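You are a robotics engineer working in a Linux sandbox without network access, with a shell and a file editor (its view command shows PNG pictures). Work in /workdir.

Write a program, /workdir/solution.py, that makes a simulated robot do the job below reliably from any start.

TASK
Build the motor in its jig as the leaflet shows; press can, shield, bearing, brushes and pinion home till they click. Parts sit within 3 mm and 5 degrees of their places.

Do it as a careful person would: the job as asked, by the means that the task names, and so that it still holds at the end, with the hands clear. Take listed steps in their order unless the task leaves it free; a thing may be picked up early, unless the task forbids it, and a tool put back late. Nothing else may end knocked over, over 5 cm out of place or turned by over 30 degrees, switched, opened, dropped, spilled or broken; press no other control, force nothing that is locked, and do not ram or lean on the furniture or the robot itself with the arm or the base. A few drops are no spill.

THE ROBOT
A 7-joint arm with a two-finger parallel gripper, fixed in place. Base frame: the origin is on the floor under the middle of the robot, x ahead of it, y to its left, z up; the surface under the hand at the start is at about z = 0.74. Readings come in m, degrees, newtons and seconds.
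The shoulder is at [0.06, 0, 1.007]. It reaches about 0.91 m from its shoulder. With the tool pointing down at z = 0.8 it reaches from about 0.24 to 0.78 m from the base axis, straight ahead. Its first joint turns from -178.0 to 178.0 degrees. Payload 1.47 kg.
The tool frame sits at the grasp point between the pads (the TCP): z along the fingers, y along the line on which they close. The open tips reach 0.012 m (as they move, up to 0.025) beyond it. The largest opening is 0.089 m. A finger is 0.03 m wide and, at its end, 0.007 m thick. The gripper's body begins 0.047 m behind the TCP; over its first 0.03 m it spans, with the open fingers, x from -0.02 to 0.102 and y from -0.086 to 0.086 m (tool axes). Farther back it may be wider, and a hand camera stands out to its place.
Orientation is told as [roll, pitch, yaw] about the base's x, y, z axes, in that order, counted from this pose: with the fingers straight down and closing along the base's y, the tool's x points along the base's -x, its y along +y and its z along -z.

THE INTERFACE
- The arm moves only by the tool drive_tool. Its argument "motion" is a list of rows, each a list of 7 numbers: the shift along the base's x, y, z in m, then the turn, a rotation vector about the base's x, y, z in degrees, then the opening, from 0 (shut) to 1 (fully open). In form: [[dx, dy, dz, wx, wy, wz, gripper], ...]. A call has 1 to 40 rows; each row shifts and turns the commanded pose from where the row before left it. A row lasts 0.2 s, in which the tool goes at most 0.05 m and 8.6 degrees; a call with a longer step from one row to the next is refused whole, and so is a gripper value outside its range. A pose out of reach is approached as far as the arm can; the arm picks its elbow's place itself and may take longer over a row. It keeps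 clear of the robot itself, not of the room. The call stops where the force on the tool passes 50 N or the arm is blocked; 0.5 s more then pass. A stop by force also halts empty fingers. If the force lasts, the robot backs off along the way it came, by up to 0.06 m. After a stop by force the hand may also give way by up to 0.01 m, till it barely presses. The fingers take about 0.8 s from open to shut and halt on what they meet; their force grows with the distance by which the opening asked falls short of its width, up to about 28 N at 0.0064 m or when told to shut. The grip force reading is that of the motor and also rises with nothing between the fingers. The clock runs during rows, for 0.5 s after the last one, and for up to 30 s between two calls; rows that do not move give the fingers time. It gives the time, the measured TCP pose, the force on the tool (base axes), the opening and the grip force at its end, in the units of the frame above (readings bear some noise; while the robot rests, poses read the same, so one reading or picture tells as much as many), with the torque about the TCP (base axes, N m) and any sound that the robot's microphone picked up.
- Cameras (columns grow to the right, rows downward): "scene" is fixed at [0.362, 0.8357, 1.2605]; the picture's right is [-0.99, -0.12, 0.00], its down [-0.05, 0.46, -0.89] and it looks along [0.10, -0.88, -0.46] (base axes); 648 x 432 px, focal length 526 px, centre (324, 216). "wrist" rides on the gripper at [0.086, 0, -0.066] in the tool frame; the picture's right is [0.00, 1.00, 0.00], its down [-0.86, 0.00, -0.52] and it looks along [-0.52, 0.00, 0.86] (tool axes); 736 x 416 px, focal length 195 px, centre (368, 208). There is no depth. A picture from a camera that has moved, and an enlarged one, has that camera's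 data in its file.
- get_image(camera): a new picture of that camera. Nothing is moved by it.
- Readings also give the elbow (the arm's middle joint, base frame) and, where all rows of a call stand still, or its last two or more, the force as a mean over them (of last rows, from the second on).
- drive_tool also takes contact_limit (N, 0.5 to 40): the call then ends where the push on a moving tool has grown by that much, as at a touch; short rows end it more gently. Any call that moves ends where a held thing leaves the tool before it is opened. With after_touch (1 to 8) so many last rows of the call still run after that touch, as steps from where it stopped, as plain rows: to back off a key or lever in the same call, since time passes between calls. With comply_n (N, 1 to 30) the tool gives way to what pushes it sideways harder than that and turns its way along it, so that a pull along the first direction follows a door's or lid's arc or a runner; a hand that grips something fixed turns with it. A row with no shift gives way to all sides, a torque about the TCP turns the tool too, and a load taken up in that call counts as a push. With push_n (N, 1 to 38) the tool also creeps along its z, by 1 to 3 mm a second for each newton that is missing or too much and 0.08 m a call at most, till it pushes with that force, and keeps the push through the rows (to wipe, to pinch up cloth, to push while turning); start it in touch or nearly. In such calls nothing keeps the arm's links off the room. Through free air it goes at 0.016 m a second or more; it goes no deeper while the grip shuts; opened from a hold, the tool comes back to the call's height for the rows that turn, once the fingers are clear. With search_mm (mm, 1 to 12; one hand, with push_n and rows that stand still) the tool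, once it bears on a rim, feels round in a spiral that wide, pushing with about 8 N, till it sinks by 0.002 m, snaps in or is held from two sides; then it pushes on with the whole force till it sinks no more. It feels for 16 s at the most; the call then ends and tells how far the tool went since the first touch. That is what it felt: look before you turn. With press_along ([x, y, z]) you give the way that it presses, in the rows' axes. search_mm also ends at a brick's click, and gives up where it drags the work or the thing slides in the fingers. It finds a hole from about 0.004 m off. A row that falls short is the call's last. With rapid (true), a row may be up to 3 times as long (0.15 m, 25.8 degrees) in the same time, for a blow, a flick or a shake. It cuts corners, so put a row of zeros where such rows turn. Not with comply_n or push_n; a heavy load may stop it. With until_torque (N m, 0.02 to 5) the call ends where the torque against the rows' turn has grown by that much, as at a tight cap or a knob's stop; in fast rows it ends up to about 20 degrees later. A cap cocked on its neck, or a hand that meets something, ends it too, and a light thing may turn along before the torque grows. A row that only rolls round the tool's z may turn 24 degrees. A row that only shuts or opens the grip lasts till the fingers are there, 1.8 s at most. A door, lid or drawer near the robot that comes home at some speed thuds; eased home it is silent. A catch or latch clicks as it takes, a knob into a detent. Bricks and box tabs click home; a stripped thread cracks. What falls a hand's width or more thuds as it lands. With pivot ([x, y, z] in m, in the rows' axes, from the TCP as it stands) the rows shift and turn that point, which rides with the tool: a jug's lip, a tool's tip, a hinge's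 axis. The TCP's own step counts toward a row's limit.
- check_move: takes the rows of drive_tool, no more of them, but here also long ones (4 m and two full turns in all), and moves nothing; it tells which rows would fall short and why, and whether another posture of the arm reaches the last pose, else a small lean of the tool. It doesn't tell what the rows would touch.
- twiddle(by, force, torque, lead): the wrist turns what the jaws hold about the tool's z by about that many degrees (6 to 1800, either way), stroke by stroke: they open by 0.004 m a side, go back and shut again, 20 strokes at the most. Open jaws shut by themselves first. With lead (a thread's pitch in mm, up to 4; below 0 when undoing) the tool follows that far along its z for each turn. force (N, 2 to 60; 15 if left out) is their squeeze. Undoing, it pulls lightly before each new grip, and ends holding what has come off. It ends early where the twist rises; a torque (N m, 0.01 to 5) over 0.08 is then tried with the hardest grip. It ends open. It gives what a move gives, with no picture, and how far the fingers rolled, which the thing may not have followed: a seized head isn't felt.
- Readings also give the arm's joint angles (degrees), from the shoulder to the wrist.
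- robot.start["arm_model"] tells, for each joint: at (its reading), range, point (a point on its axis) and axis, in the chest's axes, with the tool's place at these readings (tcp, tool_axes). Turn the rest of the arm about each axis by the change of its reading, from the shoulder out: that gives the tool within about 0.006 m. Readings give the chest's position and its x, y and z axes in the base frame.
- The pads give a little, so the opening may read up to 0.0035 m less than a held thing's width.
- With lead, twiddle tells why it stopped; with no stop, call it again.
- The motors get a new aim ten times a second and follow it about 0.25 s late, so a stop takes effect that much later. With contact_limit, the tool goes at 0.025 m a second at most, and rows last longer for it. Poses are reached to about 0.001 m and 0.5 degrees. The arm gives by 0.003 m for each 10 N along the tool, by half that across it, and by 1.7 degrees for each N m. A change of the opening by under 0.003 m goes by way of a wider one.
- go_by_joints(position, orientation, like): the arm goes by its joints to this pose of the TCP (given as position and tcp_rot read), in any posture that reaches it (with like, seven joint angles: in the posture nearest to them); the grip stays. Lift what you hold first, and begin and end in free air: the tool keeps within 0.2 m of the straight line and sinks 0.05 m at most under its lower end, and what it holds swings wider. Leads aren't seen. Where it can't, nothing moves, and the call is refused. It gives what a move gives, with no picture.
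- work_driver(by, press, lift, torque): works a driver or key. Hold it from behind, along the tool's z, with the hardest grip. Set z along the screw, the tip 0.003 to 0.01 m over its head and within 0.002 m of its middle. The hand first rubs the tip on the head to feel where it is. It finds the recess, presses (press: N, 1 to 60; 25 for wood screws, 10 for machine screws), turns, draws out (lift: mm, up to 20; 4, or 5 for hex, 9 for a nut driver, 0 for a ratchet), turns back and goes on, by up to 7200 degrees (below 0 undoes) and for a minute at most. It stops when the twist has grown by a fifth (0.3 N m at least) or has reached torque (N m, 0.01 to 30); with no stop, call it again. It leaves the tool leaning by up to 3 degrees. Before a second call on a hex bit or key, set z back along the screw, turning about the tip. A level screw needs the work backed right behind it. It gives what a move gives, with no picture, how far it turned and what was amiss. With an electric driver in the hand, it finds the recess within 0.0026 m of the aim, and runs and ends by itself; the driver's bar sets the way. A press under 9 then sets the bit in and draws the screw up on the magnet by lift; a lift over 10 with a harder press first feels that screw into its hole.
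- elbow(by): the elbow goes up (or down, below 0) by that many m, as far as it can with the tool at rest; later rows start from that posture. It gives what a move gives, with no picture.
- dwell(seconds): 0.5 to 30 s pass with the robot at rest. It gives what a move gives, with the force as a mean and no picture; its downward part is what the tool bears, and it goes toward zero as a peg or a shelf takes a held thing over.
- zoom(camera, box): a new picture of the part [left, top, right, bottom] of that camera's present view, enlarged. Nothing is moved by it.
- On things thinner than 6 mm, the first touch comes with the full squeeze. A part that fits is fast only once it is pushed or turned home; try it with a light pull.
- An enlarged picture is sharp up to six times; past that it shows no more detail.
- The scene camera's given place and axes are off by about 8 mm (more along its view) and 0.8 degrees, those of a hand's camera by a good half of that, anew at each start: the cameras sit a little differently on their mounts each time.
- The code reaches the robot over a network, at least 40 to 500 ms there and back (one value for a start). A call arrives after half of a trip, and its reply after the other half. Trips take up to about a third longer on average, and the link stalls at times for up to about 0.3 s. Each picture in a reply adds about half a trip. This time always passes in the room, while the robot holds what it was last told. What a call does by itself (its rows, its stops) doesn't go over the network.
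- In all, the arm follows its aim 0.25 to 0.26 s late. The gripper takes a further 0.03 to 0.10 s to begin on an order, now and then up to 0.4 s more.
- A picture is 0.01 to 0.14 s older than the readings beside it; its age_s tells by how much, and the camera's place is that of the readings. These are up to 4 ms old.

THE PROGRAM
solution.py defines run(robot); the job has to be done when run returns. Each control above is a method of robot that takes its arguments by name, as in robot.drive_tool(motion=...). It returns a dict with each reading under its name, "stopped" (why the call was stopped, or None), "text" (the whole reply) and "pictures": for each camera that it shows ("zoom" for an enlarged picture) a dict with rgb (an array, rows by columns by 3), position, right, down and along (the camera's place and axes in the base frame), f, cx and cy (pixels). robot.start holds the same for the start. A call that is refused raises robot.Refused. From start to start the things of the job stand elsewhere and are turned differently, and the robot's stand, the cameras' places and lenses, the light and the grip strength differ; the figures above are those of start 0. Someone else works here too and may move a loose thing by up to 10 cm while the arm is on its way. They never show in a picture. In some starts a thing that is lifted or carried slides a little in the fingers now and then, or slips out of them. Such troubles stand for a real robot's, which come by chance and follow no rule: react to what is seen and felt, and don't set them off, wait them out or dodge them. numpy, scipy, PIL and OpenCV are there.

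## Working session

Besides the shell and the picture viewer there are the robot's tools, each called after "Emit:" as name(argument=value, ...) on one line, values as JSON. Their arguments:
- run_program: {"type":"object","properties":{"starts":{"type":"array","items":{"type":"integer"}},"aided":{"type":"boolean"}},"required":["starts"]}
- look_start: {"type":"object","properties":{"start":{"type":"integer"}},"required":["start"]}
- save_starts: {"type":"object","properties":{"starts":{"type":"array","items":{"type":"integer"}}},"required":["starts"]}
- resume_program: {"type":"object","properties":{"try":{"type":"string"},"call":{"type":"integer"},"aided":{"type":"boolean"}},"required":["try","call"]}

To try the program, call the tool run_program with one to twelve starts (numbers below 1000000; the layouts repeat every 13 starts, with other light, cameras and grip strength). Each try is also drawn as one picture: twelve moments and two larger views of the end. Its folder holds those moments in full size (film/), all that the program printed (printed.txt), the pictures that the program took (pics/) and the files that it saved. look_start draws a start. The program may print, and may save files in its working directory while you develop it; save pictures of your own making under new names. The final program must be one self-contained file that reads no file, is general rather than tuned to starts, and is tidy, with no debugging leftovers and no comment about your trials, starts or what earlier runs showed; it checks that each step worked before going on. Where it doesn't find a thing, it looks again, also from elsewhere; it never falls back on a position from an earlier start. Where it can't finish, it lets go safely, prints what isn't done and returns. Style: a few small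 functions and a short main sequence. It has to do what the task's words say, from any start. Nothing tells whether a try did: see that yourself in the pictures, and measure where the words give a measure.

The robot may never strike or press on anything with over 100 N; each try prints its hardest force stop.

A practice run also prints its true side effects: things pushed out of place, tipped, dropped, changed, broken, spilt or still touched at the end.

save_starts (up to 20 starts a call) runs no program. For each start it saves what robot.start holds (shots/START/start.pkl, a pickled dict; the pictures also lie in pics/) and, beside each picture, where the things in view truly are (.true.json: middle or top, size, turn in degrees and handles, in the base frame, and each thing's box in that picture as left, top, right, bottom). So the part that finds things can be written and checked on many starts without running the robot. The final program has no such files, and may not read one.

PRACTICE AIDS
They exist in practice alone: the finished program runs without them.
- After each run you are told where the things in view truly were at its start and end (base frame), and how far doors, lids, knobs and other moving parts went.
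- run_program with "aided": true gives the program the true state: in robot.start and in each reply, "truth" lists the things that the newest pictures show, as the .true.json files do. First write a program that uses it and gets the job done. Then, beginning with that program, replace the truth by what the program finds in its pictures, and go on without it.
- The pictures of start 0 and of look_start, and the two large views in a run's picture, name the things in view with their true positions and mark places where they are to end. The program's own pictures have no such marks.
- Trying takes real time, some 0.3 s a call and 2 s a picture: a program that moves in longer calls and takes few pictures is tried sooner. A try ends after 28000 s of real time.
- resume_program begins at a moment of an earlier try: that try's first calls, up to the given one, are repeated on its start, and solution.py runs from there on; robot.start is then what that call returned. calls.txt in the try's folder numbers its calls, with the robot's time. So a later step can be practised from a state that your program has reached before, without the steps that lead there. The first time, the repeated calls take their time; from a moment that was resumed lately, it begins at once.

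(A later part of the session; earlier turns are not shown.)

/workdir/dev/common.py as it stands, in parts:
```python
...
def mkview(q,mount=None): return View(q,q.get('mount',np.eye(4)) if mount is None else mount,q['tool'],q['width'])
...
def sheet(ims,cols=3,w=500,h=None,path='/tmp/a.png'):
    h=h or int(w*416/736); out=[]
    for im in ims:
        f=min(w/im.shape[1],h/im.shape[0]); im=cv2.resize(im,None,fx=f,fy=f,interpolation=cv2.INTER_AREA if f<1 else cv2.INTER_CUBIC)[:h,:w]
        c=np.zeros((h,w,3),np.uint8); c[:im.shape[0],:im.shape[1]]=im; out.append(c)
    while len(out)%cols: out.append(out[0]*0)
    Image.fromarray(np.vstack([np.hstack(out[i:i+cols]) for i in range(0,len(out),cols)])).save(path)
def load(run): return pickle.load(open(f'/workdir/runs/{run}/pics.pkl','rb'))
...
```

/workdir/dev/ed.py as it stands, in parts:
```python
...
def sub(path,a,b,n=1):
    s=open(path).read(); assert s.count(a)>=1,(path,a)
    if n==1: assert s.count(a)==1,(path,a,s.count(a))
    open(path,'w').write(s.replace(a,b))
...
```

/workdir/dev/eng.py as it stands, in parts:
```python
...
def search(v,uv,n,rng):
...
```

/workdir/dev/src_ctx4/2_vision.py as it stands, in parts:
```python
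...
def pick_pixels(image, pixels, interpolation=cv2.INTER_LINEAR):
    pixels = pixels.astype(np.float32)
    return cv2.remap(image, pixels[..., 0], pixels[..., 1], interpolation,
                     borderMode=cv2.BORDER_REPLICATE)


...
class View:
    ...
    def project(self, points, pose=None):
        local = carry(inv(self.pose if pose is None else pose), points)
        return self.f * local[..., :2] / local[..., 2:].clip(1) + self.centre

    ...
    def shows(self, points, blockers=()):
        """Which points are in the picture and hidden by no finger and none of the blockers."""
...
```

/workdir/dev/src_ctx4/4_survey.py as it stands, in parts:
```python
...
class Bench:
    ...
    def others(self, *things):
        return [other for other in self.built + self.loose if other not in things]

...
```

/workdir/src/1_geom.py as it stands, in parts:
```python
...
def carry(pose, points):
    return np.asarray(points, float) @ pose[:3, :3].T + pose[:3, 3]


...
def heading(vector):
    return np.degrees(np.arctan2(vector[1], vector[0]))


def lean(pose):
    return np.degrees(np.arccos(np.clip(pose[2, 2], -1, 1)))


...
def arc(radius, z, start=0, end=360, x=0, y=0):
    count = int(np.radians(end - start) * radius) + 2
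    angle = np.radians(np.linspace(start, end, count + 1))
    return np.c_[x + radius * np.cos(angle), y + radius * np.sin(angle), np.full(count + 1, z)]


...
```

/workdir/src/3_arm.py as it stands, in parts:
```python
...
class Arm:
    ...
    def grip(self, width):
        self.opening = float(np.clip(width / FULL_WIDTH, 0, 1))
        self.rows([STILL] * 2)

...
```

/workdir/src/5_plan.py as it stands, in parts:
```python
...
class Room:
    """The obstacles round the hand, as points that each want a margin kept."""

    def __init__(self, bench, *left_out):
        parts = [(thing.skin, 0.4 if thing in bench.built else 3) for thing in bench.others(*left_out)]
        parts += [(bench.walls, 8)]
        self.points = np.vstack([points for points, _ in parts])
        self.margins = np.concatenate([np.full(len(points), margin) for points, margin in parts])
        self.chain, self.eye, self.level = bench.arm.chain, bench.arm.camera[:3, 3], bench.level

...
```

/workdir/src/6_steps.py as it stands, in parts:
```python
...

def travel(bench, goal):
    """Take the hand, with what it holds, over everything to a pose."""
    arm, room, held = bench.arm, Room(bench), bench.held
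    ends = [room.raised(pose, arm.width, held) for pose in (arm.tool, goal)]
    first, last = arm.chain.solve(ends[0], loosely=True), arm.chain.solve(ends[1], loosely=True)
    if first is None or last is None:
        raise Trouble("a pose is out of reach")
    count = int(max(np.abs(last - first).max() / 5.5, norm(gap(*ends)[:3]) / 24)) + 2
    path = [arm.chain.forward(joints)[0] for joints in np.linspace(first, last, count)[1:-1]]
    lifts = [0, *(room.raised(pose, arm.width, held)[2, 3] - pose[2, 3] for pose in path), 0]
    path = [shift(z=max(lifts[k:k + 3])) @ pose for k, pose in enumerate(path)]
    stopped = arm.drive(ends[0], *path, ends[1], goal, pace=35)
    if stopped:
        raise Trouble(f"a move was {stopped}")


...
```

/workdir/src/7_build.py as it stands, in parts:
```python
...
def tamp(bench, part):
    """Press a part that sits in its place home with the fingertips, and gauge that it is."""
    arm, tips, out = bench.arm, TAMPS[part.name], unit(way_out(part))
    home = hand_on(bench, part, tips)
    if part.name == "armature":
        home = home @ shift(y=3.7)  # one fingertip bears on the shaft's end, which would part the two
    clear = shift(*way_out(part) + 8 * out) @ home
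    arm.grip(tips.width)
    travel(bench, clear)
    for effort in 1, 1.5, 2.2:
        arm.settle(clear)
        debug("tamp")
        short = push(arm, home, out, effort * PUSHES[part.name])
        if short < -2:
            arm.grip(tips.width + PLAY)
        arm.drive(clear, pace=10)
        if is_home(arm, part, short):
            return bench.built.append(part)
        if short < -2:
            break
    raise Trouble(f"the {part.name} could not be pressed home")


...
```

Emit:
run_program(starts=[39,40,41,42,43,44,46,47,48,49,50,51])

```text
start 39: the program ran to its end; ended at 646 s after 374 calls; force stops 0; side effects: none; picture: runs/040_start39/film.png
truly, at the start (base frame, m): brush end cap middle [0.704, 0.183, 0.76], turned 150.0 degrees; wound armature middle [0.467, 0.084, 0.759], turned 46.0 degrees; brass spacer middle [0.382, 0.28, 0.745], turned -165.0 degrees; motor can middle [0.449, 0.202, 0.77], turned 42.0 degrees; front shield middle [0.574, 0.235, 0.749], turned -38.0 degrees; front bearing middle [0.683, -0.131, 0.745], turned 128.0 degrees; brush cartridge middle [0.568, -0.07, 0.747], turned -30.0 degrees; brush cartridge middle [0.491, -0.025, 0.747], turned -23.0 degrees; motor pinion middle [0.642, 0.107, 0.748], turned 71.0 degrees
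truly, at the end (base frame, m): brush end cap middle [0.54, 0.1, 0.78], turned 90.0 degrees; wound armature middle [0.54, 0.1, 0.827], turned -113.0 degrees; motor can middle [0.54, 0.1, 0.824], turned -90.0 degrees; front shield middle [0.54, 0.1, 0.859], turned -90.0 degrees; front bearing middle [0.54, 0.1, 0.868], turned -127.0 degrees; brush cartridge middle [0.54, 0.131, 0.783], turned -180.0 degrees; brush cartridge middle [0.54, 0.068, 0.783], turned 0.0 degrees; motor pinion middle [0.54, 0.1, 0.886], turned 89.0 degrees; armature stand middle [0.54, 0.335, 0.756], turned -90.0 degrees; leaflet middle [0.868, 0.114, 0.873], turned -92.0 degrees
the cap is no longer where it was

start 40: the program ran to its end; ended at 885 s after 534 calls; force stops 0; side effects: none; picture: runs/040_start40/film.png
truly, at the start (base frame, m): brush end cap middle [0.457, 0.281, 0.76], turned -123.0 degrees; wound armature middle [0.662, 0.245, 0.759], turned -165.0 degrees; brass spacer middle [0.506, -0.155, 0.745], turned 3.0 degrees; motor can middle [0.425, 0.067, 0.77], turned 136.0 degrees; front shield middle [0.675, 0.088, 0.749], turned -140.0 degrees; front bearing middle [0.381, 0.174, 0.745], turned -145.0 degrees; brush cartridge middle [0.607, 0.007, 0.747], turned 13.0 degrees; brush cartridge middle [0.586, -0.087, 0.747], turned -2.0 degrees; motor pinion middle [0.547, 0.045, 0.748], turned 100.0 degrees
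truly, at the end (base frame, m): brush end cap middle [0.54, 0.15, 0.78], turned -90.0 degrees; wound armature middle [0.54, 0.15, 0.827], turned -45.0 degrees; motor can middle [0.54, 0.15, 0.824], turned -92.0 degrees; front shield middle [0.54, 0.15, 0.859], turned -90.0 degrees; front bearing middle [0.54, 0.15, 0.868], turned 132.0 degrees; brush cartridge middle [0.54, 0.182, 0.783], turned -180.0 degrees; brush cartridge middle [0.54, 0.118, 0.783], turned 0.0 degrees; motor pinion middle [0.54, 0.15, 0.886], turned 152.0 degrees; armature stand middle [0.54, 0.385, 0.756], turned -90.0 degrees; leaflet middle [0.899, 0.017, 0.873], turned -86.0 degrees
a move was stopped in row 10: the held thing left the tool; the commanded pose is now the measured one
a move was stopped in row 11: the held thing left the tool; the commanded pose is now the measured one
a move was stopped in row 8: the held thing left the tool; the commanded pose is now the measured one
a move was stopped in row 7: the held thing left the tool; the commanded pose is now the measured one
a move was stopped in row 10: the held thing left the tool; the commanded pose is now the measured one
a move was stopped in row 17: the held thing left the tool; the commanded pose is now the measured one

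start 41: the program ran to its end; ended at 623 s after 386 calls; force stops 0; side effects: none; picture: runs/040_start41/film.png
truly, at the start (base frame, m): brush end cap middle [0.692, -0.01, 0.76], turned -114.0 degrees; wound armature middle [0.487, 0.035, 0.759], turned 6.0 degrees; brass spacer middle [0.532, 0.259, 0.745], turned 142.0 degrees; motor can middle [0.74, 0.126, 0.77], turned -125.0 degrees; front shield middle [0.73, 0.261, 0.749], turned -64.0 degrees; front bearing middle [0.466, -0.069, 0.745], turned 83.0 degrees; brush cartridge middle [0.62, 0.051, 0.747], turned -10.0 degrees; brush cartridge middle [0.616, -0.052, 0.747], turned -23.0 degrees; motor pinion middle [0.605, -0.002, 0.748], turned 84.0 degrees
truly, at the end (base frame, m): brush end cap middle [0.59, 0.15, 0.78], turned -90.0 degrees; wound armature middle [0.59, 0.15, 0.827], turned -135.0 degrees; motor can middle [0.59, 0.15, 0.824], turned -90.0 degrees; front shield middle [0.59, 0.15, 0.859], turned 1.0 degrees; front bearing middle [0.59, 0.15, 0.868], turned -173.0 degrees; brush cartridge middle [0.59, 0.181, 0.783], turned 180.0 degrees; brush cartridge middle [0.59, 0.119, 0.783], turned 0.0 degrees; motor pinion middle [0.59, 0.15, 0.886], turned 122.0 degrees; armature stand middle [0.59, 0.385, 0.756], turned -90.0 degrees; leaflet middle [0.908, 0.128, 0.873], turned -92.0 degrees

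start 42: the program ran to its end; ended at 805 s after 401 calls; force stops 0; side effects: none; picture: runs/040_start42/film.png
truly, at the start (base frame, m): brush end cap middle [0.548, 0.268, 0.76], turned -108.0 degrees; wound armature middle [0.675, 0.189, 0.759], turned -25.0 degrees; brass spacer middle [0.498, 0.168, 0.745], turned 175.0 degrees; motor can middle [0.738, 0.363, 0.77], turned -126.0 degrees; front shield middle [0.573, -0.111, 0.749], turned -63.0 degrees; front bearing middle [0.709, 0.042, 0.745], turned -167.0 degrees; brush cartridge middle [0.437, 0.063, 0.747], turned -8.0 degrees; brush cartridge middle [0.585, -0.005, 0.747], turned 6.0 degrees; motor pinion middle [0.652, 0.026, 0.748], turned -144.0 degrees; armature stand middle [0.59, 0.385, 0.756], turned -90.0 degrees
truly, at the end (base frame, m): brush end cap middle [0.59, 0.15, 0.78], turned -90.0 degrees; wound armature middle [0.59, 0.15, 0.827], turned 95.0 degrees; motor can middle [0.59, 0.15, 0.824], turned -90.0 degrees; front shield middle [0.59, 0.15, 0.859], turned 0.0 degrees; front bearing middle [0.59, 0.15, 0.868], turned -62.0 degrees; brush cartridge middle [0.59, 0.118, 0.783], turned 0.0 degrees; brush cartridge middle [0.59, 0.181, 0.783], turned 180.0 degrees; motor pinion middle [0.59, 0.15, 0.886], turned -89.0 degrees; armature stand middle [0.59, 0.385, 0.756], turned -90.0 degrees; leaflet middle [0.889, 0.023, 0.873], turned -101.0 degrees

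start 43: the program ran to its end; ended at 759 s after 455 calls; force stops 0; side effects: none; picture: runs/040_start43/film.png
truly, at the start (base frame, m): brush end cap middle [0.396, 0.269, 0.76], turned -69.0 degrees; wound armature middle [0.412, 0.14, 0.759], turned -166.0 degrees; brass spacer middle [0.584, 0.2, 0.745], turned -120.0 degrees; motor can middle [0.653, 0.226, 0.77], turned 174.0 degrees; front shield middle [0.524, -0.222, 0.749], turned 114.0 degrees; front bearing middle [0.494, 0.201, 0.745], turned -7.0 degrees; brush cartridge middle [0.627, -0.051, 0.747], turned 14.0 degrees; brush cartridge middle [0.525, -0.072, 0.747], turned -11.0 degrees; motor pinion middle [0.737, 0.081, 0.748], turned 55.0 degrees
truly, at the end (base frame, m): brush end cap middle [0.54, 0.1, 0.78], turned -90.0 degrees; wound armature middle [0.54, 0.1, 0.827], turned -79.0 degrees; motor can middle [0.54, 0.1, 0.824], turned -90.0 degrees; front shield middle [0.54, 0.1, 0.859], turned 180.0 degrees; front bearing middle [0.54, 0.1, 0.868], turned -53.0 degrees; brush cartridge middle [0.54, 0.068, 0.783], turned 0.0 degrees; brush cartridge middle [0.54, 0.132, 0.783], turned -180.0 degrees; motor pinion middle [0.54, 0.1, 0.886], turned -89.0 degrees; armature stand middle [0.54, 0.335, 0.756], turned -90.0 degrees; leaflet middle [0.869, 0.223, 0.873], turned -89.0 degrees
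a move was stopped in row 9: the held thing left the tool; the commanded pose is now the measured one
the can is not in the fingers

start 44: the program ran to its end; ended at 809 s after 449 calls; force stops 0; side effects: none; picture: runs/040_start44/film.png
truly, at the start (base frame, m): brush end cap middle [0.393, 0.149, 0.76], turned -163.0 degrees; wound armature middle [0.593, 0.162, 0.778], turned 87.0 degrees; brass spacer middle [0.633, -0.012, 0.745], turned -125.0 degrees; motor can middle [0.765, 0.144, 0.77], turned 72.0 degrees; front shield middle [0.679, -0.162, 0.749], turned 99.0 degrees; front bearing middle [0.502, -0.077, 0.745], turned -31.0 degrees; brush cartridge middle [0.662, 0.037, 0.747], turned 4.0 degrees; brush cartridge middle [0.418, 0.041, 0.747], turned -27.0 degrees; motor pinion middle [0.448, -0.1, 0.748], turned -23.0 degrees
truly, at the end (base frame, m): brush end cap middle [0.59, 0.15, 0.78], turned -90.0 degrees; wound armature middle [0.59, 0.15, 0.827], turned 94.0 degrees; motor can middle [0.59, 0.15, 0.824], turned -90.0 degrees; front shield middle [0.59, 0.15, 0.859], turned 90.0 degrees; front bearing middle [0.59, 0.15, 0.868], turned 74.0 degrees; brush cartridge middle [0.59, 0.119, 0.783], turned 0.0 degrees; brush cartridge middle [0.59, 0.181, 0.783], turned 180.0 degrees; motor pinion middle [0.59, 0.15, 0.886], turned 59.0 degrees; armature stand middle [0.59, 0.385, 0.756], turned -90.0 degrees; leaflet middle [0.968, 0.047, 0.873], turned -90.0 degrees

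start 46: the program ran to its end; ended at 732 s after 405 calls; force stops 0; side effects: none; picture: runs/040_start46/film.png
truly, at the start (base frame, m): brush end cap middle [0.443, 0.261, 0.76], turned -125.0 degrees; wound armature middle [0.59, 0.342, 0.759], turned -43.0 degrees; brass spacer middle [0.67, -0.012, 0.745], turned 16.0 degrees; motor can middle [0.735, 0.329, 0.77], turned 138.0 degrees; front shield middle [0.476, 0.152, 0.749], turned 74.0 degrees; front bearing middle [0.734, -0.083, 0.745], turned 144.0 degrees; brush cartridge middle [0.526, 0.061, 0.747], turned 32.0 degrees; brush cartridge middle [0.442, 0.05, 0.747], turned -30.0 degrees; motor pinion middle [0.682, 0.164, 0.748], turned 8.0 degrees
truly, at the end (base frame, m): brush end cap middle [0.59, 0.2, 0.78], turned -90.0 degrees; wound armature middle [0.59, 0.2, 0.827], turned -15.0 degrees; motor can middle [0.59, 0.2, 0.824], turned -89.0 degrees; front shield middle [0.59, 0.2, 0.859], turned 1.0 degrees; front bearing middle [0.59, 0.2, 0.868], turned -111.0 degrees; brush cartridge middle [0.59, 0.168, 0.783], turned 0.0 degrees; brush cartridge middle [0.59, 0.231, 0.783], turned 0.0 degrees; motor pinion middle [0.59, 0.2, 0.886], turned 66.0 degrees; armature stand middle [0.59, 0.435, 0.756], turned -90.0 degrees; leaflet middle [0.926, 0.159, 0.873], turned -92.0 degrees
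a move was stopped in row 16: the held thing left the tool; the commanded pose is now the measured one

start 47: the program ran to its end; ended at 816 s after 436 calls; force stops 0; side effects: none; picture: runs/040_start47/film.png
truly, at the start (base frame, m): brush end cap middle [0.42, 0.236, 0.76], turned 106.0 degrees; wound armature middle [0.328, 0.356, 0.759], turned -49.0 degrees; brass spacer middle [0.647, 0.28, 0.745], turned -53.0 degrees; motor can middle [0.694, 0.141, 0.77], turned -99.0 degrees; front shield middle [0.628, -0.024, 0.749], turned -35.0 degrees; front bearing middle [0.455, 0.107, 0.745], turned -55.0 degrees; brush cartridge middle [0.381, 0.135, 0.747], turned -26.0 degrees; brush cartridge middle [0.554, 0.079, 0.747], turned -16.0 degrees; motor pinion middle [0.575, -0.102, 0.748], turned -170.0 degrees; armature stand middle [0.54, 0.435, 0.756], turned -90.0 degrees
truly, at the end (base frame, m): brush end cap middle [0.54, 0.2, 0.78], turned 90.0 degrees; wound armature middle [0.54, 0.2, 0.827], turned -30.0 degrees; motor can middle [0.54, 0.2, 0.824], turned -90.0 degrees; front shield middle [0.54, 0.2, 0.859], turned 1.0 degrees; front bearing middle [0.54, 0.2, 0.868], turned 50.0 degrees; brush cartridge middle [0.54, 0.232, 0.783], turned 180.0 degrees; brush cartridge middle [0.54, 0.169, 0.783], turned 0.0 degrees; motor pinion middle [0.54, 0.2, 0.886], turned -112.0 degrees; armature stand middle [0.54, 0.435, 0.756], turned -90.0 degrees; leaflet middle [0.878, 0.07, 0.873], turned -83.0 degrees
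a move was stopped in row 13: the held thing left the tool; the commanded pose is now the measured one

start 48: the program ran to its end; ended at 737 s after 449 calls; force stops 0; side effects: none; picture: runs/040_start48/film.png
truly, at the start (base frame, m): brush end cap middle [0.675, 0.322, 0.76], turned 169.0 degrees; wound armature middle [0.799, 0.411, 0.759], turned -81.0 degrees; brass spacer middle [0.579, -0.012, 0.745], turned 7.0 degrees; motor can middle [0.514, 0.263, 0.77], turned -172.0 degrees; front shield middle [0.806, 0.135, 0.749], turned -63.0 degrees; front bearing middle [0.417, 0.168, 0.745], turned -8.0 degrees; brush cartridge middle [0.723, 0.209, 0.747], turned 30.0 degrees; brush cartridge middle [0.498, 0.018, 0.747], turned 34.0 degrees; motor pinion middle [0.549, 0.162, 0.748], turned -26.0 degrees
truly, at the end (base frame, m): brush end cap middle [0.64, 0.2, 0.78], turned 90.0 degrees; wound armature middle [0.64, 0.2, 0.827], turned 0.0 degrees; motor can middle [0.64, 0.2, 0.824], turned -90.0 degrees; front shield middle [0.64, 0.2, 0.859], turned 0.0 degrees; front bearing middle [0.64, 0.2, 0.868], turned 97.0 degrees; brush cartridge middle [0.64, 0.232, 0.783], turned 180.0 degrees; brush cartridge middle [0.64, 0.169, 0.783], turned 0.0 degrees; motor pinion middle [0.64, 0.2, 0.886], turned 120.0 degrees; armature stand middle [0.64, 0.435, 0.756], turned -90.0 degrees; leaflet middle [0.99, 0.255, 0.873], turned -90.0 degrees
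the brush is no longer where it was
a move was stopped in row 12: the held thing left the tool; the commanded pose is now the measured one

start 49: the program ran to its end; ended at 740 s after 412 calls; force stops 0; side effects: none; picture: runs/040_start49/film.png
truly, at the start (base frame, m): brush end cap middle [0.423, 0.375, 0.76], turned -73.0 degrees; wound armature middle [0.66, 0.425, 0.759], turned 153.0 degrees; brass spacer middle [0.621, 0.14, 0.745], turned -177.0 degrees; motor can middle [0.675, 0.287, 0.77], turned -24.0 degrees; front shield middle [0.416, 0.217, 0.749], turned 10.0 degrees; front bearing middle [0.492, -0.003, 0.745], turned -7.0 degrees; brush cartridge middle [0.54, 0.16, 0.747], turned 3.0 degrees; brush cartridge middle [0.518, 0.088, 0.747], turned -8.0 degrees; motor pinion middle [0.678, 0.133, 0.748], turned -140.0 degrees; armature stand middle [0.54, 0.535, 0.756], turned -90.0 degrees
truly, at the end (base frame, m): brush end cap middle [0.54, 0.3, 0.78], turned 90.0 degrees; wound armature middle [0.54, 0.3, 0.827], turned 12.0 degrees; motor can middle [0.54, 0.3, 0.824], turned -90.0 degrees; front shield middle [0.54, 0.3, 0.859], turned 90.0 degrees; front bearing middle [0.54, 0.3, 0.868], turned 113.0 degrees; brush cartridge middle [0.54, 0.332, 0.783], turned 180.0 degrees; brush cartridge middle [0.54, 0.268, 0.783], turned 0.0 degrees; motor pinion middle [0.54, 0.3, 0.886], turned -91.0 degrees; armature stand middle [0.54, 0.535, 0.756], turned -90.0 degrees; leaflet middle [0.864, 0.36, 0.873], turned -82.0 degrees

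start 50: the program ran to its end; ended at 620 s after 360 calls; force stops 0; side effects: none; picture: runs/040_start50/film.png
truly, at the start (base frame, m): brush end cap middle [0.406, 0.1, 0.76], turned 171.0 degrees; wound armature middle [0.685, 0.473, 0.759], turned -1.0 degrees; brass spacer middle [0.546, 0.447, 0.745], turned -148.0 degrees; motor can middle [0.685, 0.33, 0.77], turned 17.0 degrees; front shield middle [0.623, 0.1, 0.749], turned 81.0 degrees; front bearing middle [0.6, 0.002, 0.745], turned 12.0 degrees; brush cartridge middle [0.402, 0.296, 0.747], turned 45.0 degrees; brush cartridge middle [0.413, 0.182, 0.747], turned -41.0 degrees; motor pinion middle [0.47, 0.232, 0.748], turned 100.0 degrees; armature stand middle [0.54, 0.535, 0.756], turned -90.0 degrees
truly, at the end (base frame, m): brush end cap middle [0.54, 0.3, 0.78], turned -90.0 degrees; wound armature middle [0.54, 0.3, 0.827], turned -121.0 degrees; motor can middle [0.54, 0.3, 0.824], turned -90.0 degrees; front shield middle [0.54, 0.3, 0.859], turned 90.0 degrees; front bearing middle [0.54, 0.3, 0.868], turned 132.0 degrees; brush cartridge middle [0.54, 0.268, 0.783], turned 0.0 degrees; brush cartridge middle [0.54, 0.331, 0.783], turned -180.0 degrees; motor pinion middle [0.54, 0.3, 0.886], turned 121.0 degrees; armature stand middle [0.54, 0.535, 0.756], turned -90.0 degrees; leaflet middle [0.858, 0.316, 0.873], turned -97.0 degrees

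start 51: the program ran to its end; ended at 887 s after 459 calls; force stops 1, the hardest at 51 N; side effects: none; picture: runs/040_start51/film.png
truly, at the start (base frame, m): brush end cap middle [0.462, 0.334, 0.76], turned -98.0 degrees; wound armature middle [0.652, 0.25, 0.759], turned 93.0 degrees; brass spacer middle [0.669, 0.089, 0.745], turned -69.0 degrees; motor can middle [0.712, 0.387, 0.77], turned 140.0 degrees; front shield middle [0.71, 0.165, 0.749], turned -116.0 degrees; front bearing middle [0.277, 0.131, 0.745], turned -58.0 degrees; brush cartridge middle [0.505, 0.063, 0.747], turned -20.0 degrees; brush cartridge middle [0.48, -0.013, 0.747], turned 0.0 degrees; motor pinion middle [0.549, 0.089, 0.748], turned 24.0 degrees
truly, at the end (base frame, m): brush end cap middle [0.54, 0.2, 0.78], turned 90.0 degrees; wound armature middle [0.54, 0.2, 0.827], turned 91.0 degrees; motor can middle [0.54, 0.2, 0.824], turned -90.0 degrees; front shield middle [0.54, 0.2, 0.859], turned 90.0 degrees; front bearing middle [0.54, 0.2, 0.868], turned 47.0 degrees; brush cartridge middle [0.54, 0.231, 0.783], turned 180.0 degrees; brush cartridge middle [0.54, 0.168, 0.783], turned 0.0 degrees; motor pinion middle [0.54, 0.2, 0.886], turned 91.0 degrees; armature stand middle [0.54, 0.435, 0.756], turned -90.0 degrees; leaflet middle [0.887, 0.237, 0.873], turned -88.0 degrees
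the armature is no longer where it was
a move was stopped in row 8: the force on the tool passed its limit at 51 N (the readings are from after the stop); the commanded pose is now the measured one
the shield is no longer where it was
```

```bash
cd /workdir; python3 dev/summ.py 040 | cut -c1-700
```

```text
040_start39 | cap@48 !!the cap is no longer where it was [704, 184, 830] | cap@58 p0.2 | armature@98 MOVE:armature t15 | armature@114 t40 p-0.2 | brush@149 *snap p-0.5 | brush@185 slid[-0.1, 2.2, 1.4, 1.6, 0.1, 0.0] *snap p2.0 | can@227 *snap p-0.0 | spacer@259 t15 p-0.4 | shield@293 *snap p0.3 | bearing@318 *snap p-0.5 | pinion@345 *snap p-0.2 END cpu 44

040_start40 | cap@52 !!a move was stopped in row 10: the held thing left the tool; the comman[503, 221, 846] | cap@71 p0.2 | armature@120 t45 p-0.3 | brush@160 *snap p-0.2 | brush@205 *snap p0.3 | can@252 !!a move was stopped in row 11: the held thing left the tool; the comman[456, 86, 886] | can@270 MOVE:can t32 !!a move was stopped in row 8: the held thing left the tool; the command[377, 16, 866] | can@286 MOVE:can t32 | can@304 *snap p2.3 | spacer@343 t15 !!a move was stopped in row 7: the held thing left the tool; the command[529, -101, 856] | spacer@358 t15 p-0.1 | shield@389 !!a move was stopped in row 10: the held thing left the tool; the comman[598, 134, 917] | shield@408 *snap p0.2 

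040_start41 | cap@50 p-0.3 | armature@94 t45 p0.1 | brush@134 *snap p0.9 | brush@173 *snap p-0.4 | can@216 *snap p-0.0 | spacer@250 t15 p-0.4 | shield@288 t15 *snap p-0.4 | bearing@322 *snap p-0.7 | pinion@353 *snap p-0.3 END cpu 29

040_start42 | cap@49 p0.0 | armature@89 MOVE:armature | armature@106 t40 p0.7 | brush@144 *snap p-0.2 | brush@183 *snap p-1.4 | can@228 t15 *snap p-0.2 | spacer@262 t15 p-1.0 | shield@299 *snap p-0.7 | bearing@334 *snap p-1.2 | pinion@371 *snap p-0.5 END cpu 41

040_start43 | cap@49 p0.3 | armature@92 t45 slid[0.5, 0.1, -2.1, -0.0, -0.4, -0.0] p0.0 | brush@128 *snap p-0.6 | brush@173 !!a move was stopped in row 9: the held thing left the tool; the command[528, -67, 848] | brush@189 MOVE:brush | brush@208 *snap p0.9 | can@253 !!the can is not in the fingers [654, 226, 791] | can@270 *snap p0.3 | spacer@308 t15 p-0.2 | shield@348 *snap p-0.1 | bearing@380 *snap p-0.0 | pinion@413 *snap p0.6 END cpu 39

040_start44 | cap@58 MOVE:armature | cap@73 p0.1 | armature@118 MOVE:armature | armature@136 t40 p0.4 | brush@176 *snap p0.1 | brush@217 *snap p-0.6 | can@259 t15 *snap p-0.1 | spacer@298 t15 p-0.4 | shield@330 *snap+pop p-0.1 MEND:can *snap p-0.5 | bearing@377 *snap p-0.4 | pinion@413 *snap p-0.6 END cpu 64

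040_start46 | cap@50 slid[0.6, 0.2, -6.9, -0.1, -1.5, 0.1] p0.0 | armature@101 t45 p-0.5 | brush@148 *snap p0.4 | brush@192 !!a move was stopped in row 16: the held thing left the tool; the comman[476, 76, 849] | brush@205 *snap p-0.3 | can@250 t15 slid[-0.5, 0.2, -4.3, 0.1, 0.5, 0.1] *snap p-0.1 | spacer@290 t15 p0.2 | shield@319 *snap p2.9 | bearing@349 *snap p-0.2 | pinion@377 *snap p0.3 END cpu 37

040_start47 | cap@48 p0.3 | armature@88 MOVE:armature | armature@107 t45 p-0.5 | brush@153 *snap p0.4 | brush@196 *snap p0.4 | can@238 *snap p0.1 | spacer@277 t15 p-0.4 | shield@313 *thud !!a move was stopped in row 13: the held thing left the tool; the comman[575, 149, 926] | shield@327 *snap p0.1 | bearing@367 *snap p-0.2 | pinion@402 *snap p-0.0 END cpu 39

040_start48 | cap@49 p-0.1 | armature@99 t45 p0.3 | brush@139 *snap p1.0 | brush@184 MOVE:brush !!the brush is no longer where it was [731, 194, 798] | brush@191 MOVE:brush | brush@210 slid[-0.4, 0.1, -0.2, 2.0, 0.0, -0.1] *snap p-1.2 | can@254 *thud !!a move was stopped in row 12: the held thing left the tool; the comman[570, 245, 908] | can@273 *snap p-0.1 | spacer@311 t15 p-0.4 | shield@350 t15 *snap p-0.2 | bearing@380 *snap p-0.1 | pinion@422 *snap p0.3 END cpu 43

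040_start49 | cap@49 p0.4 | armature@95 MOVE:armature t15 | armature@113 t40 p-0.3 | brush@164 *snap p-1.0 | brush@211 *snap p0.5 | can@254 *snap p-0.0 | spacer@287 t15 p-0.7 | shield@319 *snap p-0.8 | bearing@351 *snap p-0.3 | pinion@381 *snap p-0.6 END cpu 38

040_start50 | cap@49 p0.1 | armature@86 t40 p-0.2 | brush@120 *snap p-1.2 | brush@164 *snap p0.3 | can@210 *snap p0.2 | spacer@246 t15 p-0.9 | shield@275 *snap p-0.0 | bearing@305 *snap p0.2 | pinion@332 *snap p-0.1 END cpu 35

040_start51 | cap@49 p-2.1 T p-0.0 | armature@126 MOVE:armature | armature@144 !!the armature is no longer where it was [371, 304, 833] | armature@152 t40 p3.7 !!a move was stopped in row 8: the force on the tool passed its limit at[548, 236, 882] | armature@180 seat?0.64 T p-0.6 | brush@208 *snap p-0.7 | brush@255 *snap p0.5 | can@297 t15 *snap p-0.3 | spacer@330 t15 p-0.8 | shield@363 !!the shield is no longer where it was [710, 164, 804] | shield@372 *snap+pop p-0.5 MEND:can *snap p0.2 | bearing@410 *snap p-0.2 | pinion@434 *snap p0.8 END cpu 45
```

```bash
cd /workdir; for s in 44 51; do sed -n '/STATE shield/,/STATE bearing/p' runs/040_start$s/log.txt | grep -v '  id\|tilts\|confirm\|study' | sed 's/stopped in row.*//' | tr -s ' ' | cut -c1-130 | tail -32; done; sed -n '/STATE armature 152/,/STATE armature 180/p' runs/040_start51/log.txt | grep -v '  id\|tilts\|confirm\|study' | tr -s ' ' | cut -c1-130; cat > dev/calls.py <<'E'
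import re,sys
run,a,b=sys.argv[1],int(sys.argv[2]),int(sys.argv[3])
for l in open(f'/workdir/runs/{run}/texts.txt'):
    n=int(l.split()[0])
    if a<=n<=b:
        g=lambda k:(re.search(k+r': (.*?)(\\n|"|\'$)',l) or [0,''])[1]
        print(n,l.split()[1],g('clock'),g('position'),g('tcp_rot'),g('wrist_force'),g('width'),g('heard'),'STOP' if 'stopped' in l else '')
E
python3 dev/calls.py 040_start51 172 182
```

```text
STATE shield 330 t 596.9 cpu 59
grip shield 56.9 tilt 0 [-0.08 -0.04 0.49 -0.06 -0.12 0.05]
sight shield 0.71 [-0.18 -0.01 0.02 0.09 -0.12 0.1 ] 0.71 [-0.52 -0.1 -0.26 0.04 0.1 0.04]
hover [ 0.39 0.22 -0.05 -0.13 -0.42 -0.03]
 step [ 0.39 0.22 49.95] [ 0.06 0.15 -0.55]
 step [-0.11 -0.38 4.05] [ 0.1 0.1 -1. ]
 step [-0.11 -0.38 3.95] [ 0.18 0. -0.54]
 step [-0.11 -0.28 2.55] [-0.08 -0.09 -0.41]
 step [-0.11 -0.28 2.55] [-0.09 -0.28 -1.03]
 step [-0.11 -0.18 1.35] [ 0.01 0.03 -0.87]
 step [-0.01 -0.28 1.25] [-0.26 -0.02 -0.65]
 step [-0.01 -0.28 1.05] [-0.41 -0.23 1.4 ]
 step [-0.01 -0.28 1.05] [-0.09 0. 2.03]
 step [-0.01 -0.28 0.85] [-0.62 -0.32 4.25]
 step [-0.01 -0.28 0.85] [-0.77 -0.52 3.99]
 [360] HEARD snap, pop
 step [-0.01 -0.68 -0.05] [-1.82 -0.89 5.02]
push 6 False [-0.01 -0.68 -0.05 -0.03 -0.39 -0.02] [-1.82 -0.89 5.02]
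mend can 3
 step [ 0.63 -0.7 -0.61] [0.09 0.12 0.24]
 step [ 0.63 -0.7 -0.61] [-0.93 -0.14 2.23]
 step [ 0.53 -0.7 -0.61] [ 0.38 -0.01 3.55]
 step [ 0.53 -0.7 -0.61] [ 1. -0.71 3.48]
 [374] HEARD snap
 step [ 0.53 -0.6 -0.51] [ 0.11 -0.58 5.33]
push 8 False [ 0.53 -0.6 -0.51 0. 0. -0.08] [ 0.11 -0.58 5.33]
STATE bearing 377 t 689.8 cpu 62
STATE shield 363 t 690.1 cpu 38
TROUBLE the shield is no longer where it was [710.2 164.3 804. ]
STATE shield 372 t 710.8 cpu 40
grip shield 56.8 tilt 0 [-0.43 -0.01 0.81 -0.12 -0.06 0.05]
sight shield 0.69 [ 0.04 -0.07 -0.63 -0.04 -0.19 -0.04] 0.69 [ 0.05 -0.07 -0.63 -0.04 -0.2 -0.03]
hover [ 0.01 -0.18 0.08 0.29 0.18 -0.35]
 step [ 0.01 -0.18 50.08] [ 0.39 0.19 -1. ]
 step [-0.19 0.52 2.98] [-0.4 0.8 -1. ]
 step [-0.29 0.42 2.48] [ 0.23 0.08 -0.63]
 step [-0.39 0.02 0.78] [-0.44 -0.64 0.82]
 step [-0.19 0.12 1.18] [ 0.01 -0.54 -0.99]
 step [-0.19 0.12 1.28] [ 0.08 -0.55 -1.12]
 step [0.01 0.12 0.68] [0.23 0.02 0.92]
 step [0.01 0.12 0.58] [-0.16 -0.07 2.62]
 step [0.11 0.12 0.38] [-1.05 -0.3 3.79]
 step [0.11 0.12 0.38] [-0.65 -0.48 3.85]
 [398] HEARD snap, pop
 step [-0.39 -0.08 -0.52] [-0.18 -0.02 4.34]
push 6 False [-0.39 -0.08 -0.52 0.12 0.03 -0.35] [-0.18 -0.02 4.34]
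mend can 3
 [407] HEARD snap
 step [-0.65 0.03 0.19] [0.04 0.05 0. ]
push 8 False [-0.65 0.03 0.19 -0.1 -0.03 -0.06] [0.04 0.05 0. ]
STATE bearing 410 t 794.5 cpu 43
STATE armature 152 t 269.1 cpu 27
grip armature 36.2 tilt 40 [ 0.05 -0.42 0.41 0.2 0.4 -0.38]
sight armature 0.67 [ 0.08 -0.16 0.47 0.11 -0.08 0. ] 0.66 [ 0.07 -0.17 0.47 0.1 -0.07 0. ]
hover [-0.12 -0.1 0.3 -0.27 0.08 -0.11]
 step [-0.12 -0.1 44.3 ] [-0.07 -0.15 -3.7 ]
 step [-0.12 -0.1 3.9 ] [ 1.1 -0.4 -1.4]
 step [-0.32 -0.2 3.8 ] [-0.7 0.15 2.57]
 step [-0.32 -0.2 3.8 ] [-0.32 -0.09 2.53]
 step [-0.42 -0.2 3.7 ] [-1.14 0.1 4.48]
 step [-0.32 -0.2 3.7 ] [-1.13 0.27 4.61]
 step [-0.32 -0.2 3.7 ] [-1.52 -0.24 6.94]
push 6 False [-0.32 -0.2 3.7 -0.11 -0.29 -0.03] [-1.52 -0.24 6.94]
 [180] STOP stopped in row 8: the force on the tool passed its limit at 51 N (the readings are from after the stop); the commanded
TROUBLE a move was stopped in row 8: the force on the tool passed its limit at 51 N (the readings are from after the stop); the co
STATE armature 180 t 328.1 cpu 28
172 drive_tool 313.8 [0.5209, 0.1945, 0.837] [-0.3, 49.7, -165.2] [0.5, 1.0, 2.1] 0.0362  
173 drive_tool 315.2 [0.5208, 0.1945, 0.8369] [-0.3, 49.7, -165.3] [-1.1, -1.2, 4.6] 0.0362  
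174 drive_tool 316.6 [0.5209, 0.1945, 0.8369] [-0.3, 49.7, -165.3] [-0.6, 0.2, 4.9] 0.0362  
175 drive_tool 318.0 [0.5209, 0.1945, 0.8369] [-0.4, 49.8, -165.3] [-1.9, 0.0, 6.1] 0.0362  
176 drive_tool 319.4 [0.5205, 0.1944, 0.8369] [-0.2, 49.9, -165.2] [1.8, -0.3, 3.0] 0.0362  
177 drive_tool 321.8 [0.5205, 0.1944, 0.8369] [-0.2, 49.8, -165.2] [-0.1, -0.6, -1.0] 0.0493  
178 drive_tool 323.8 [0.521, 0.1945, 0.8746] [-0.8, 49.5, -165.5] [0.5, 0.4, -0.3] 0.0493  
179 drive_tool 325.8 [0.521, 0.194, 0.8761] [-0.8, 49.7, -165.5] [-0.7, 0.2, 2.8] 0.0081  
180 drive_tool 328.1 [0.548, 0.2358, 0.8823] [-6.1, 37.1, -165.5] [0.2, 0.6, -0.5] 0.0  STOP
181 drive_tool 329.6 [0.5477, 0.236, 0.9898] [-6.2, 37.1, -165.7] [0.2, 0.1, -0.1] 0.0  
182 go_by_joints 333.0 [0.4712, 0.1988, 1.0454] [-0.1, 13.4, -179.9] [0.3, -0.2, 0.3] 0.0  
```

```bash
cd /workdir && python3 - <<'E'
exec(open('/workdir/dev/ed.py').read())
sub('src/5_plan.py','''    def __init__(self, bench, *left_out):
        parts = [(thing.skin, 0.4 if thing in bench.built else 3) for thing in bench.others(*left_out)]
''','''    def __init__(self, bench, *left_out, extra=()):
        things = [*bench.others(*left_out), *extra]
        parts = [(thing.skin, 0.4 if thing in bench.built else 3) for thing in things]
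''')
sub('src/6_steps.py','''def travel(bench, goal):
    """Take the hand, with what it holds, over everything to a pose."""
    arm, room, held = bench.arm, Room(bench), bench.held''','''def travel(bench, goal, *unmapped):
    """Take the hand, with what it holds, over everything to a pose."""
    arm, room, held = bench.arm, Room(bench, extra=unmapped), bench.held''')
sub('src/7_build.py','''    arm.grip(tips.width)
    travel(bench, clear)
''','''    travel(bench, clear, part)
    arm.grip(tips.width)
''')
E
python3 - <<'E'
exec(open('/workdir/dev/common.py').read())
ims=[]
for run in ('040_start46','040_start41'):
    K=load(run)
    for q in K:
        if q['things'] and q['things'][0][0] in('brush',) and q['name'] in('confirm','sight'):
            ims.append(q['rgb'])
print(len(ims))
ims=ims[:8]
for run in ('040_start40','040_start41'):
    K=load(run); n=0
    for q in K:
        if q['things'] and q['things'][0][0] in('can',) and q['name'] in('confirm',):
            n+=1
            if n in(1,4): ims.append(q['rgb'])
sheet(ims,cols=4,w=460,h=330)
E
```

```text
9
```

View /tmp/a.png

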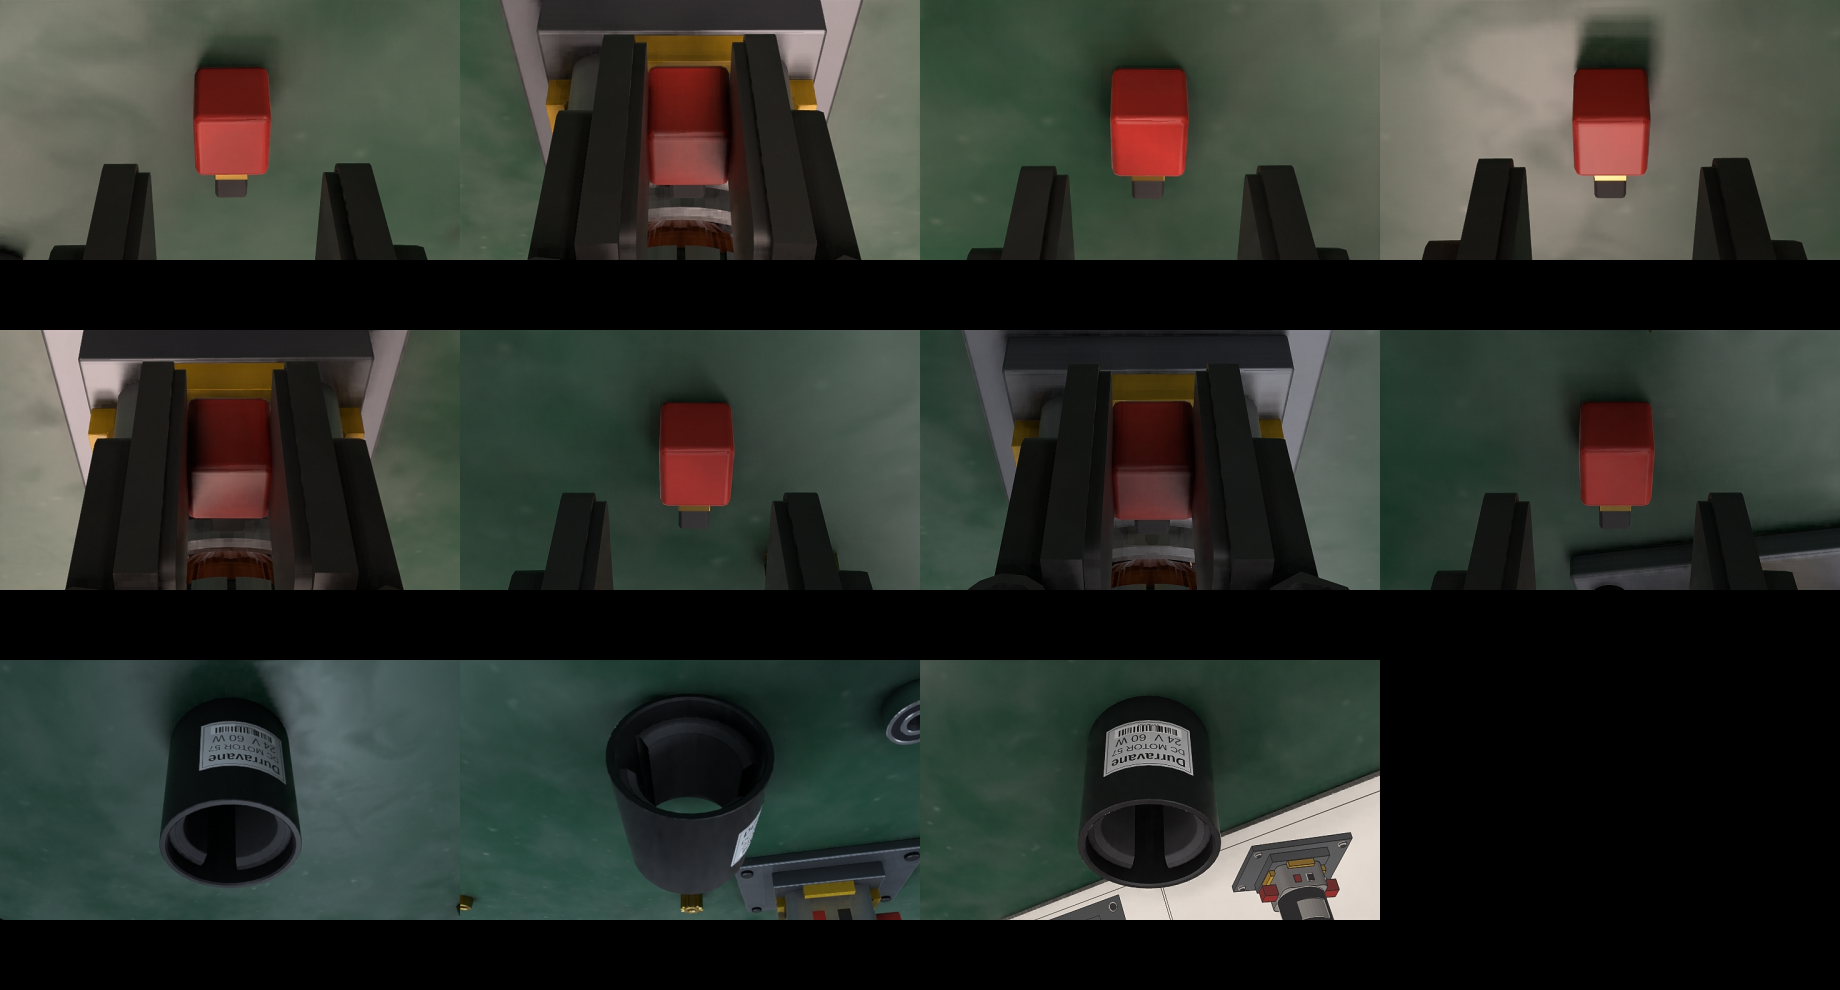

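```bash
cd /workdir && cat > dev/t20.py <<'E'
exec(open('/workdir/dev/common.py').read())
ims=[];prof=[]
for d in sorted(glob.glob('/workdir/runs/040_*')+glob.glob('/workdir/runs/030_*')):
    K=load(d.split('/')[-1]); cs=[q for q in K if q['name']=='confirm' and q['things'][0][0]=='can']
    for q in cs:
        v=mkview(q); t=things(q)[0]
        if lean(t.pose)>30: continue
        pts=np.array([carry(t.pose,arc(28.5,z,-126,-54)) for z in np.arange(15,44.1,.25)])
        sh=v.shows(carry(t.pose,arc(28.5,30,-126,-54)),[t])
        eye=carry(inv(t.pose),v.pose[:3,3])
        if sh.mean()<.3 or q is cs[-1]: continue
        last=(q,v,t,pts,sh,eye)
    q,v,t,pts,sh,eye=last
    P=np.array([carry(t.pose,np.c_[28.5*np.cos(np.radians(np.linspace(-126,-54,144))),28.5*np.sin(np.radians(np.linspace(-126,-54,144))),np.full(144,z)]) for z in np.arange(44,14.9,-.25)])
    im=pick_pixels(v.rgb,v.project(P)); ims.append(im)
    g=pick_pixels(v.tone,v.project(P)).sum(2)[:,15:-15]
    print(d[-7:],round(heading(eye)),round(sh.mean(),2)); prof.append(g.mean(1)/g.mean())
sheet(ims,cols=8,w=220,h=180)
print(np.c_[np.arange(44,14.9,-.25),np.mean(prof,0),np.std(prof,0)][::3].T)
E
python3 dev/t20.py | tr '\n' ';'
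```

```text
start27 -77 1.0;start28 -91 1.0;start29 -73 1.0;start30 -21 0.74;start31 -21 0.74;start33 -21 0.74;start34 -113 1.0;start35 -109 1.0;start36 -179 0.47;start37 -179 0.47;start38 -179 0.47;start45 -69 1.0;start39 -69 1.0;start40 -110 1.0;start41 -90 1.0;start42 -73 1.0;start43 -8 0.58;start44 -8 0.58;start46 -8 0.58;start47 -116 1.0;start48 -126 1.0;start49 -178 0.5;start50 -124 1.0;start51 -124 1.0;[[44.   43.25 42.5  41.75 41.   40.25 39.5  38.75 38.   37.25 36.5  35.75 35.   34.25 33.5  32.75 32.   31.25 30.5  29.75 29.   28.25 27.5  26.75 26.   25.25 24.5  23.75 23.   22.25 21.5  20.75;  20.   19.25 18.5  17.75 17.   16.25 15.5 ]; [ 0.55  0.58  0.99  0.97  1.06  1.07  1.05  0.92  0.92  0.92  0.9   1.05  1.08  1.09  1.02  1.02  1.02  1.01  1.07  1.09  1.09  1.03  1.03  1.03  1.02  1.05  1.1   1.13  1.05  1.01  1.01  1.;   1.03  1.13  1.15  1.05  1.11  0.86  0.68]; [ 0.1   0.11  0.18  0.1   0.13  0.11  0.08  0.03  0.03  0.02  0.04  0.1   0.09  0.08  0.04  0.03  0.03  0.02  0.06  0.05  0.04  0.01  0.01  0.01  0.02  0.02  0.03  0.04  0.06  0.07  0.06  0.06;   0.06  0.03  0.03  0.09  0.06  0.25  0.3 ]];
```

View /tmp/a.png

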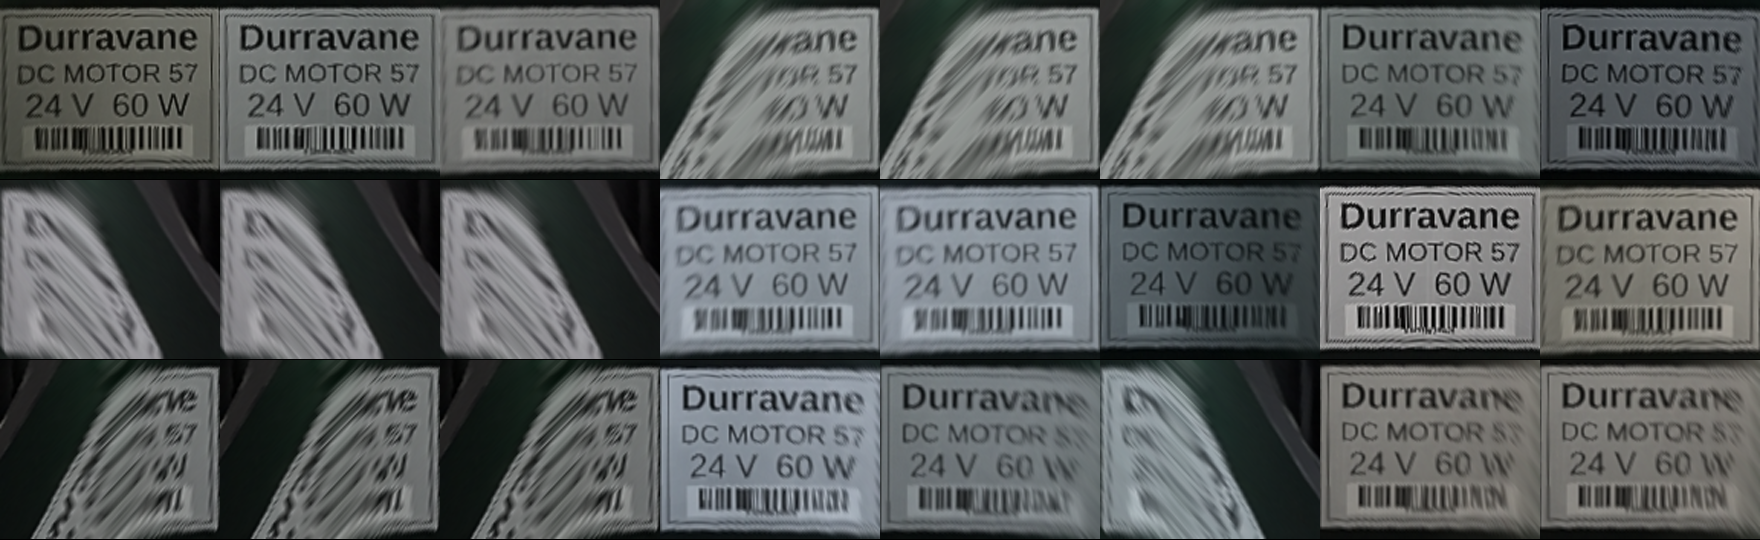

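```bash
cd /workdir && cat > dev/t21.py <<'E'
exec(open('/workdir/dev/common.py').read())
R=[]
for d in sorted(glob.glob('/workdir/runs/040_*')+glob.glob('/workdir/runs/030_*')):
    K=load(d.split('/')[-1]); cs=[q for q in K if q['name']=='confirm' and q['things'][0][0]=='can']
    for q in cs[1:]:
        v=mkview(q); t=things(q)[0]
        if lean(t.pose)>30: continue
        eye=carry(inv(t.pose),v.pose[:3,3]); off=abs((heading(eye)+90+180)%360-180)
        if off>100 or norm(eye[:2])<100: continue
        def tone(zs):
            pts=carry(t.pose,np.vstack([arc(28.5,z,-119,-61) for z in zs]))
            return pick_pixels(v.smooth,v.project(pts)[None])[0].mean()
        R.append((off,tone((36.7,37.7,38.7))/tone((21.3,22.3,23.3)),tone((36.7,37.7,38.7))/tone((34,35))/(tone((21.3,22.3,23.3))/tone((25,26)))))
R=np.array(sorted(R)); print(R.T)
E
python3 dev/t21.py
```

```text
[[ 0.15  0.5  12.49 13.49 16.56 17.21 19.23 19.43 20.07 20.08 20.89 22.94 25.7  34.3  34.33 35.67 57.77 69.17 69.39 82.45 82.48 88.23 88.6 ]
 [ 0.89  0.88  0.94  0.92  0.92  0.93  0.9   0.92  0.94  0.95  0.94  0.93  0.93  0.95  0.96  0.93  0.97  0.85  0.83  0.84  0.84  0.85  0.84]
 [ 0.83  0.8   0.86  0.82  0.85  0.84  0.82  0.85  0.89  0.9   0.88  0.85  0.85  0.9   0.9   0.86  0.95  0.89  0.86  0.88  0.88  0.89  0.91]]
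```

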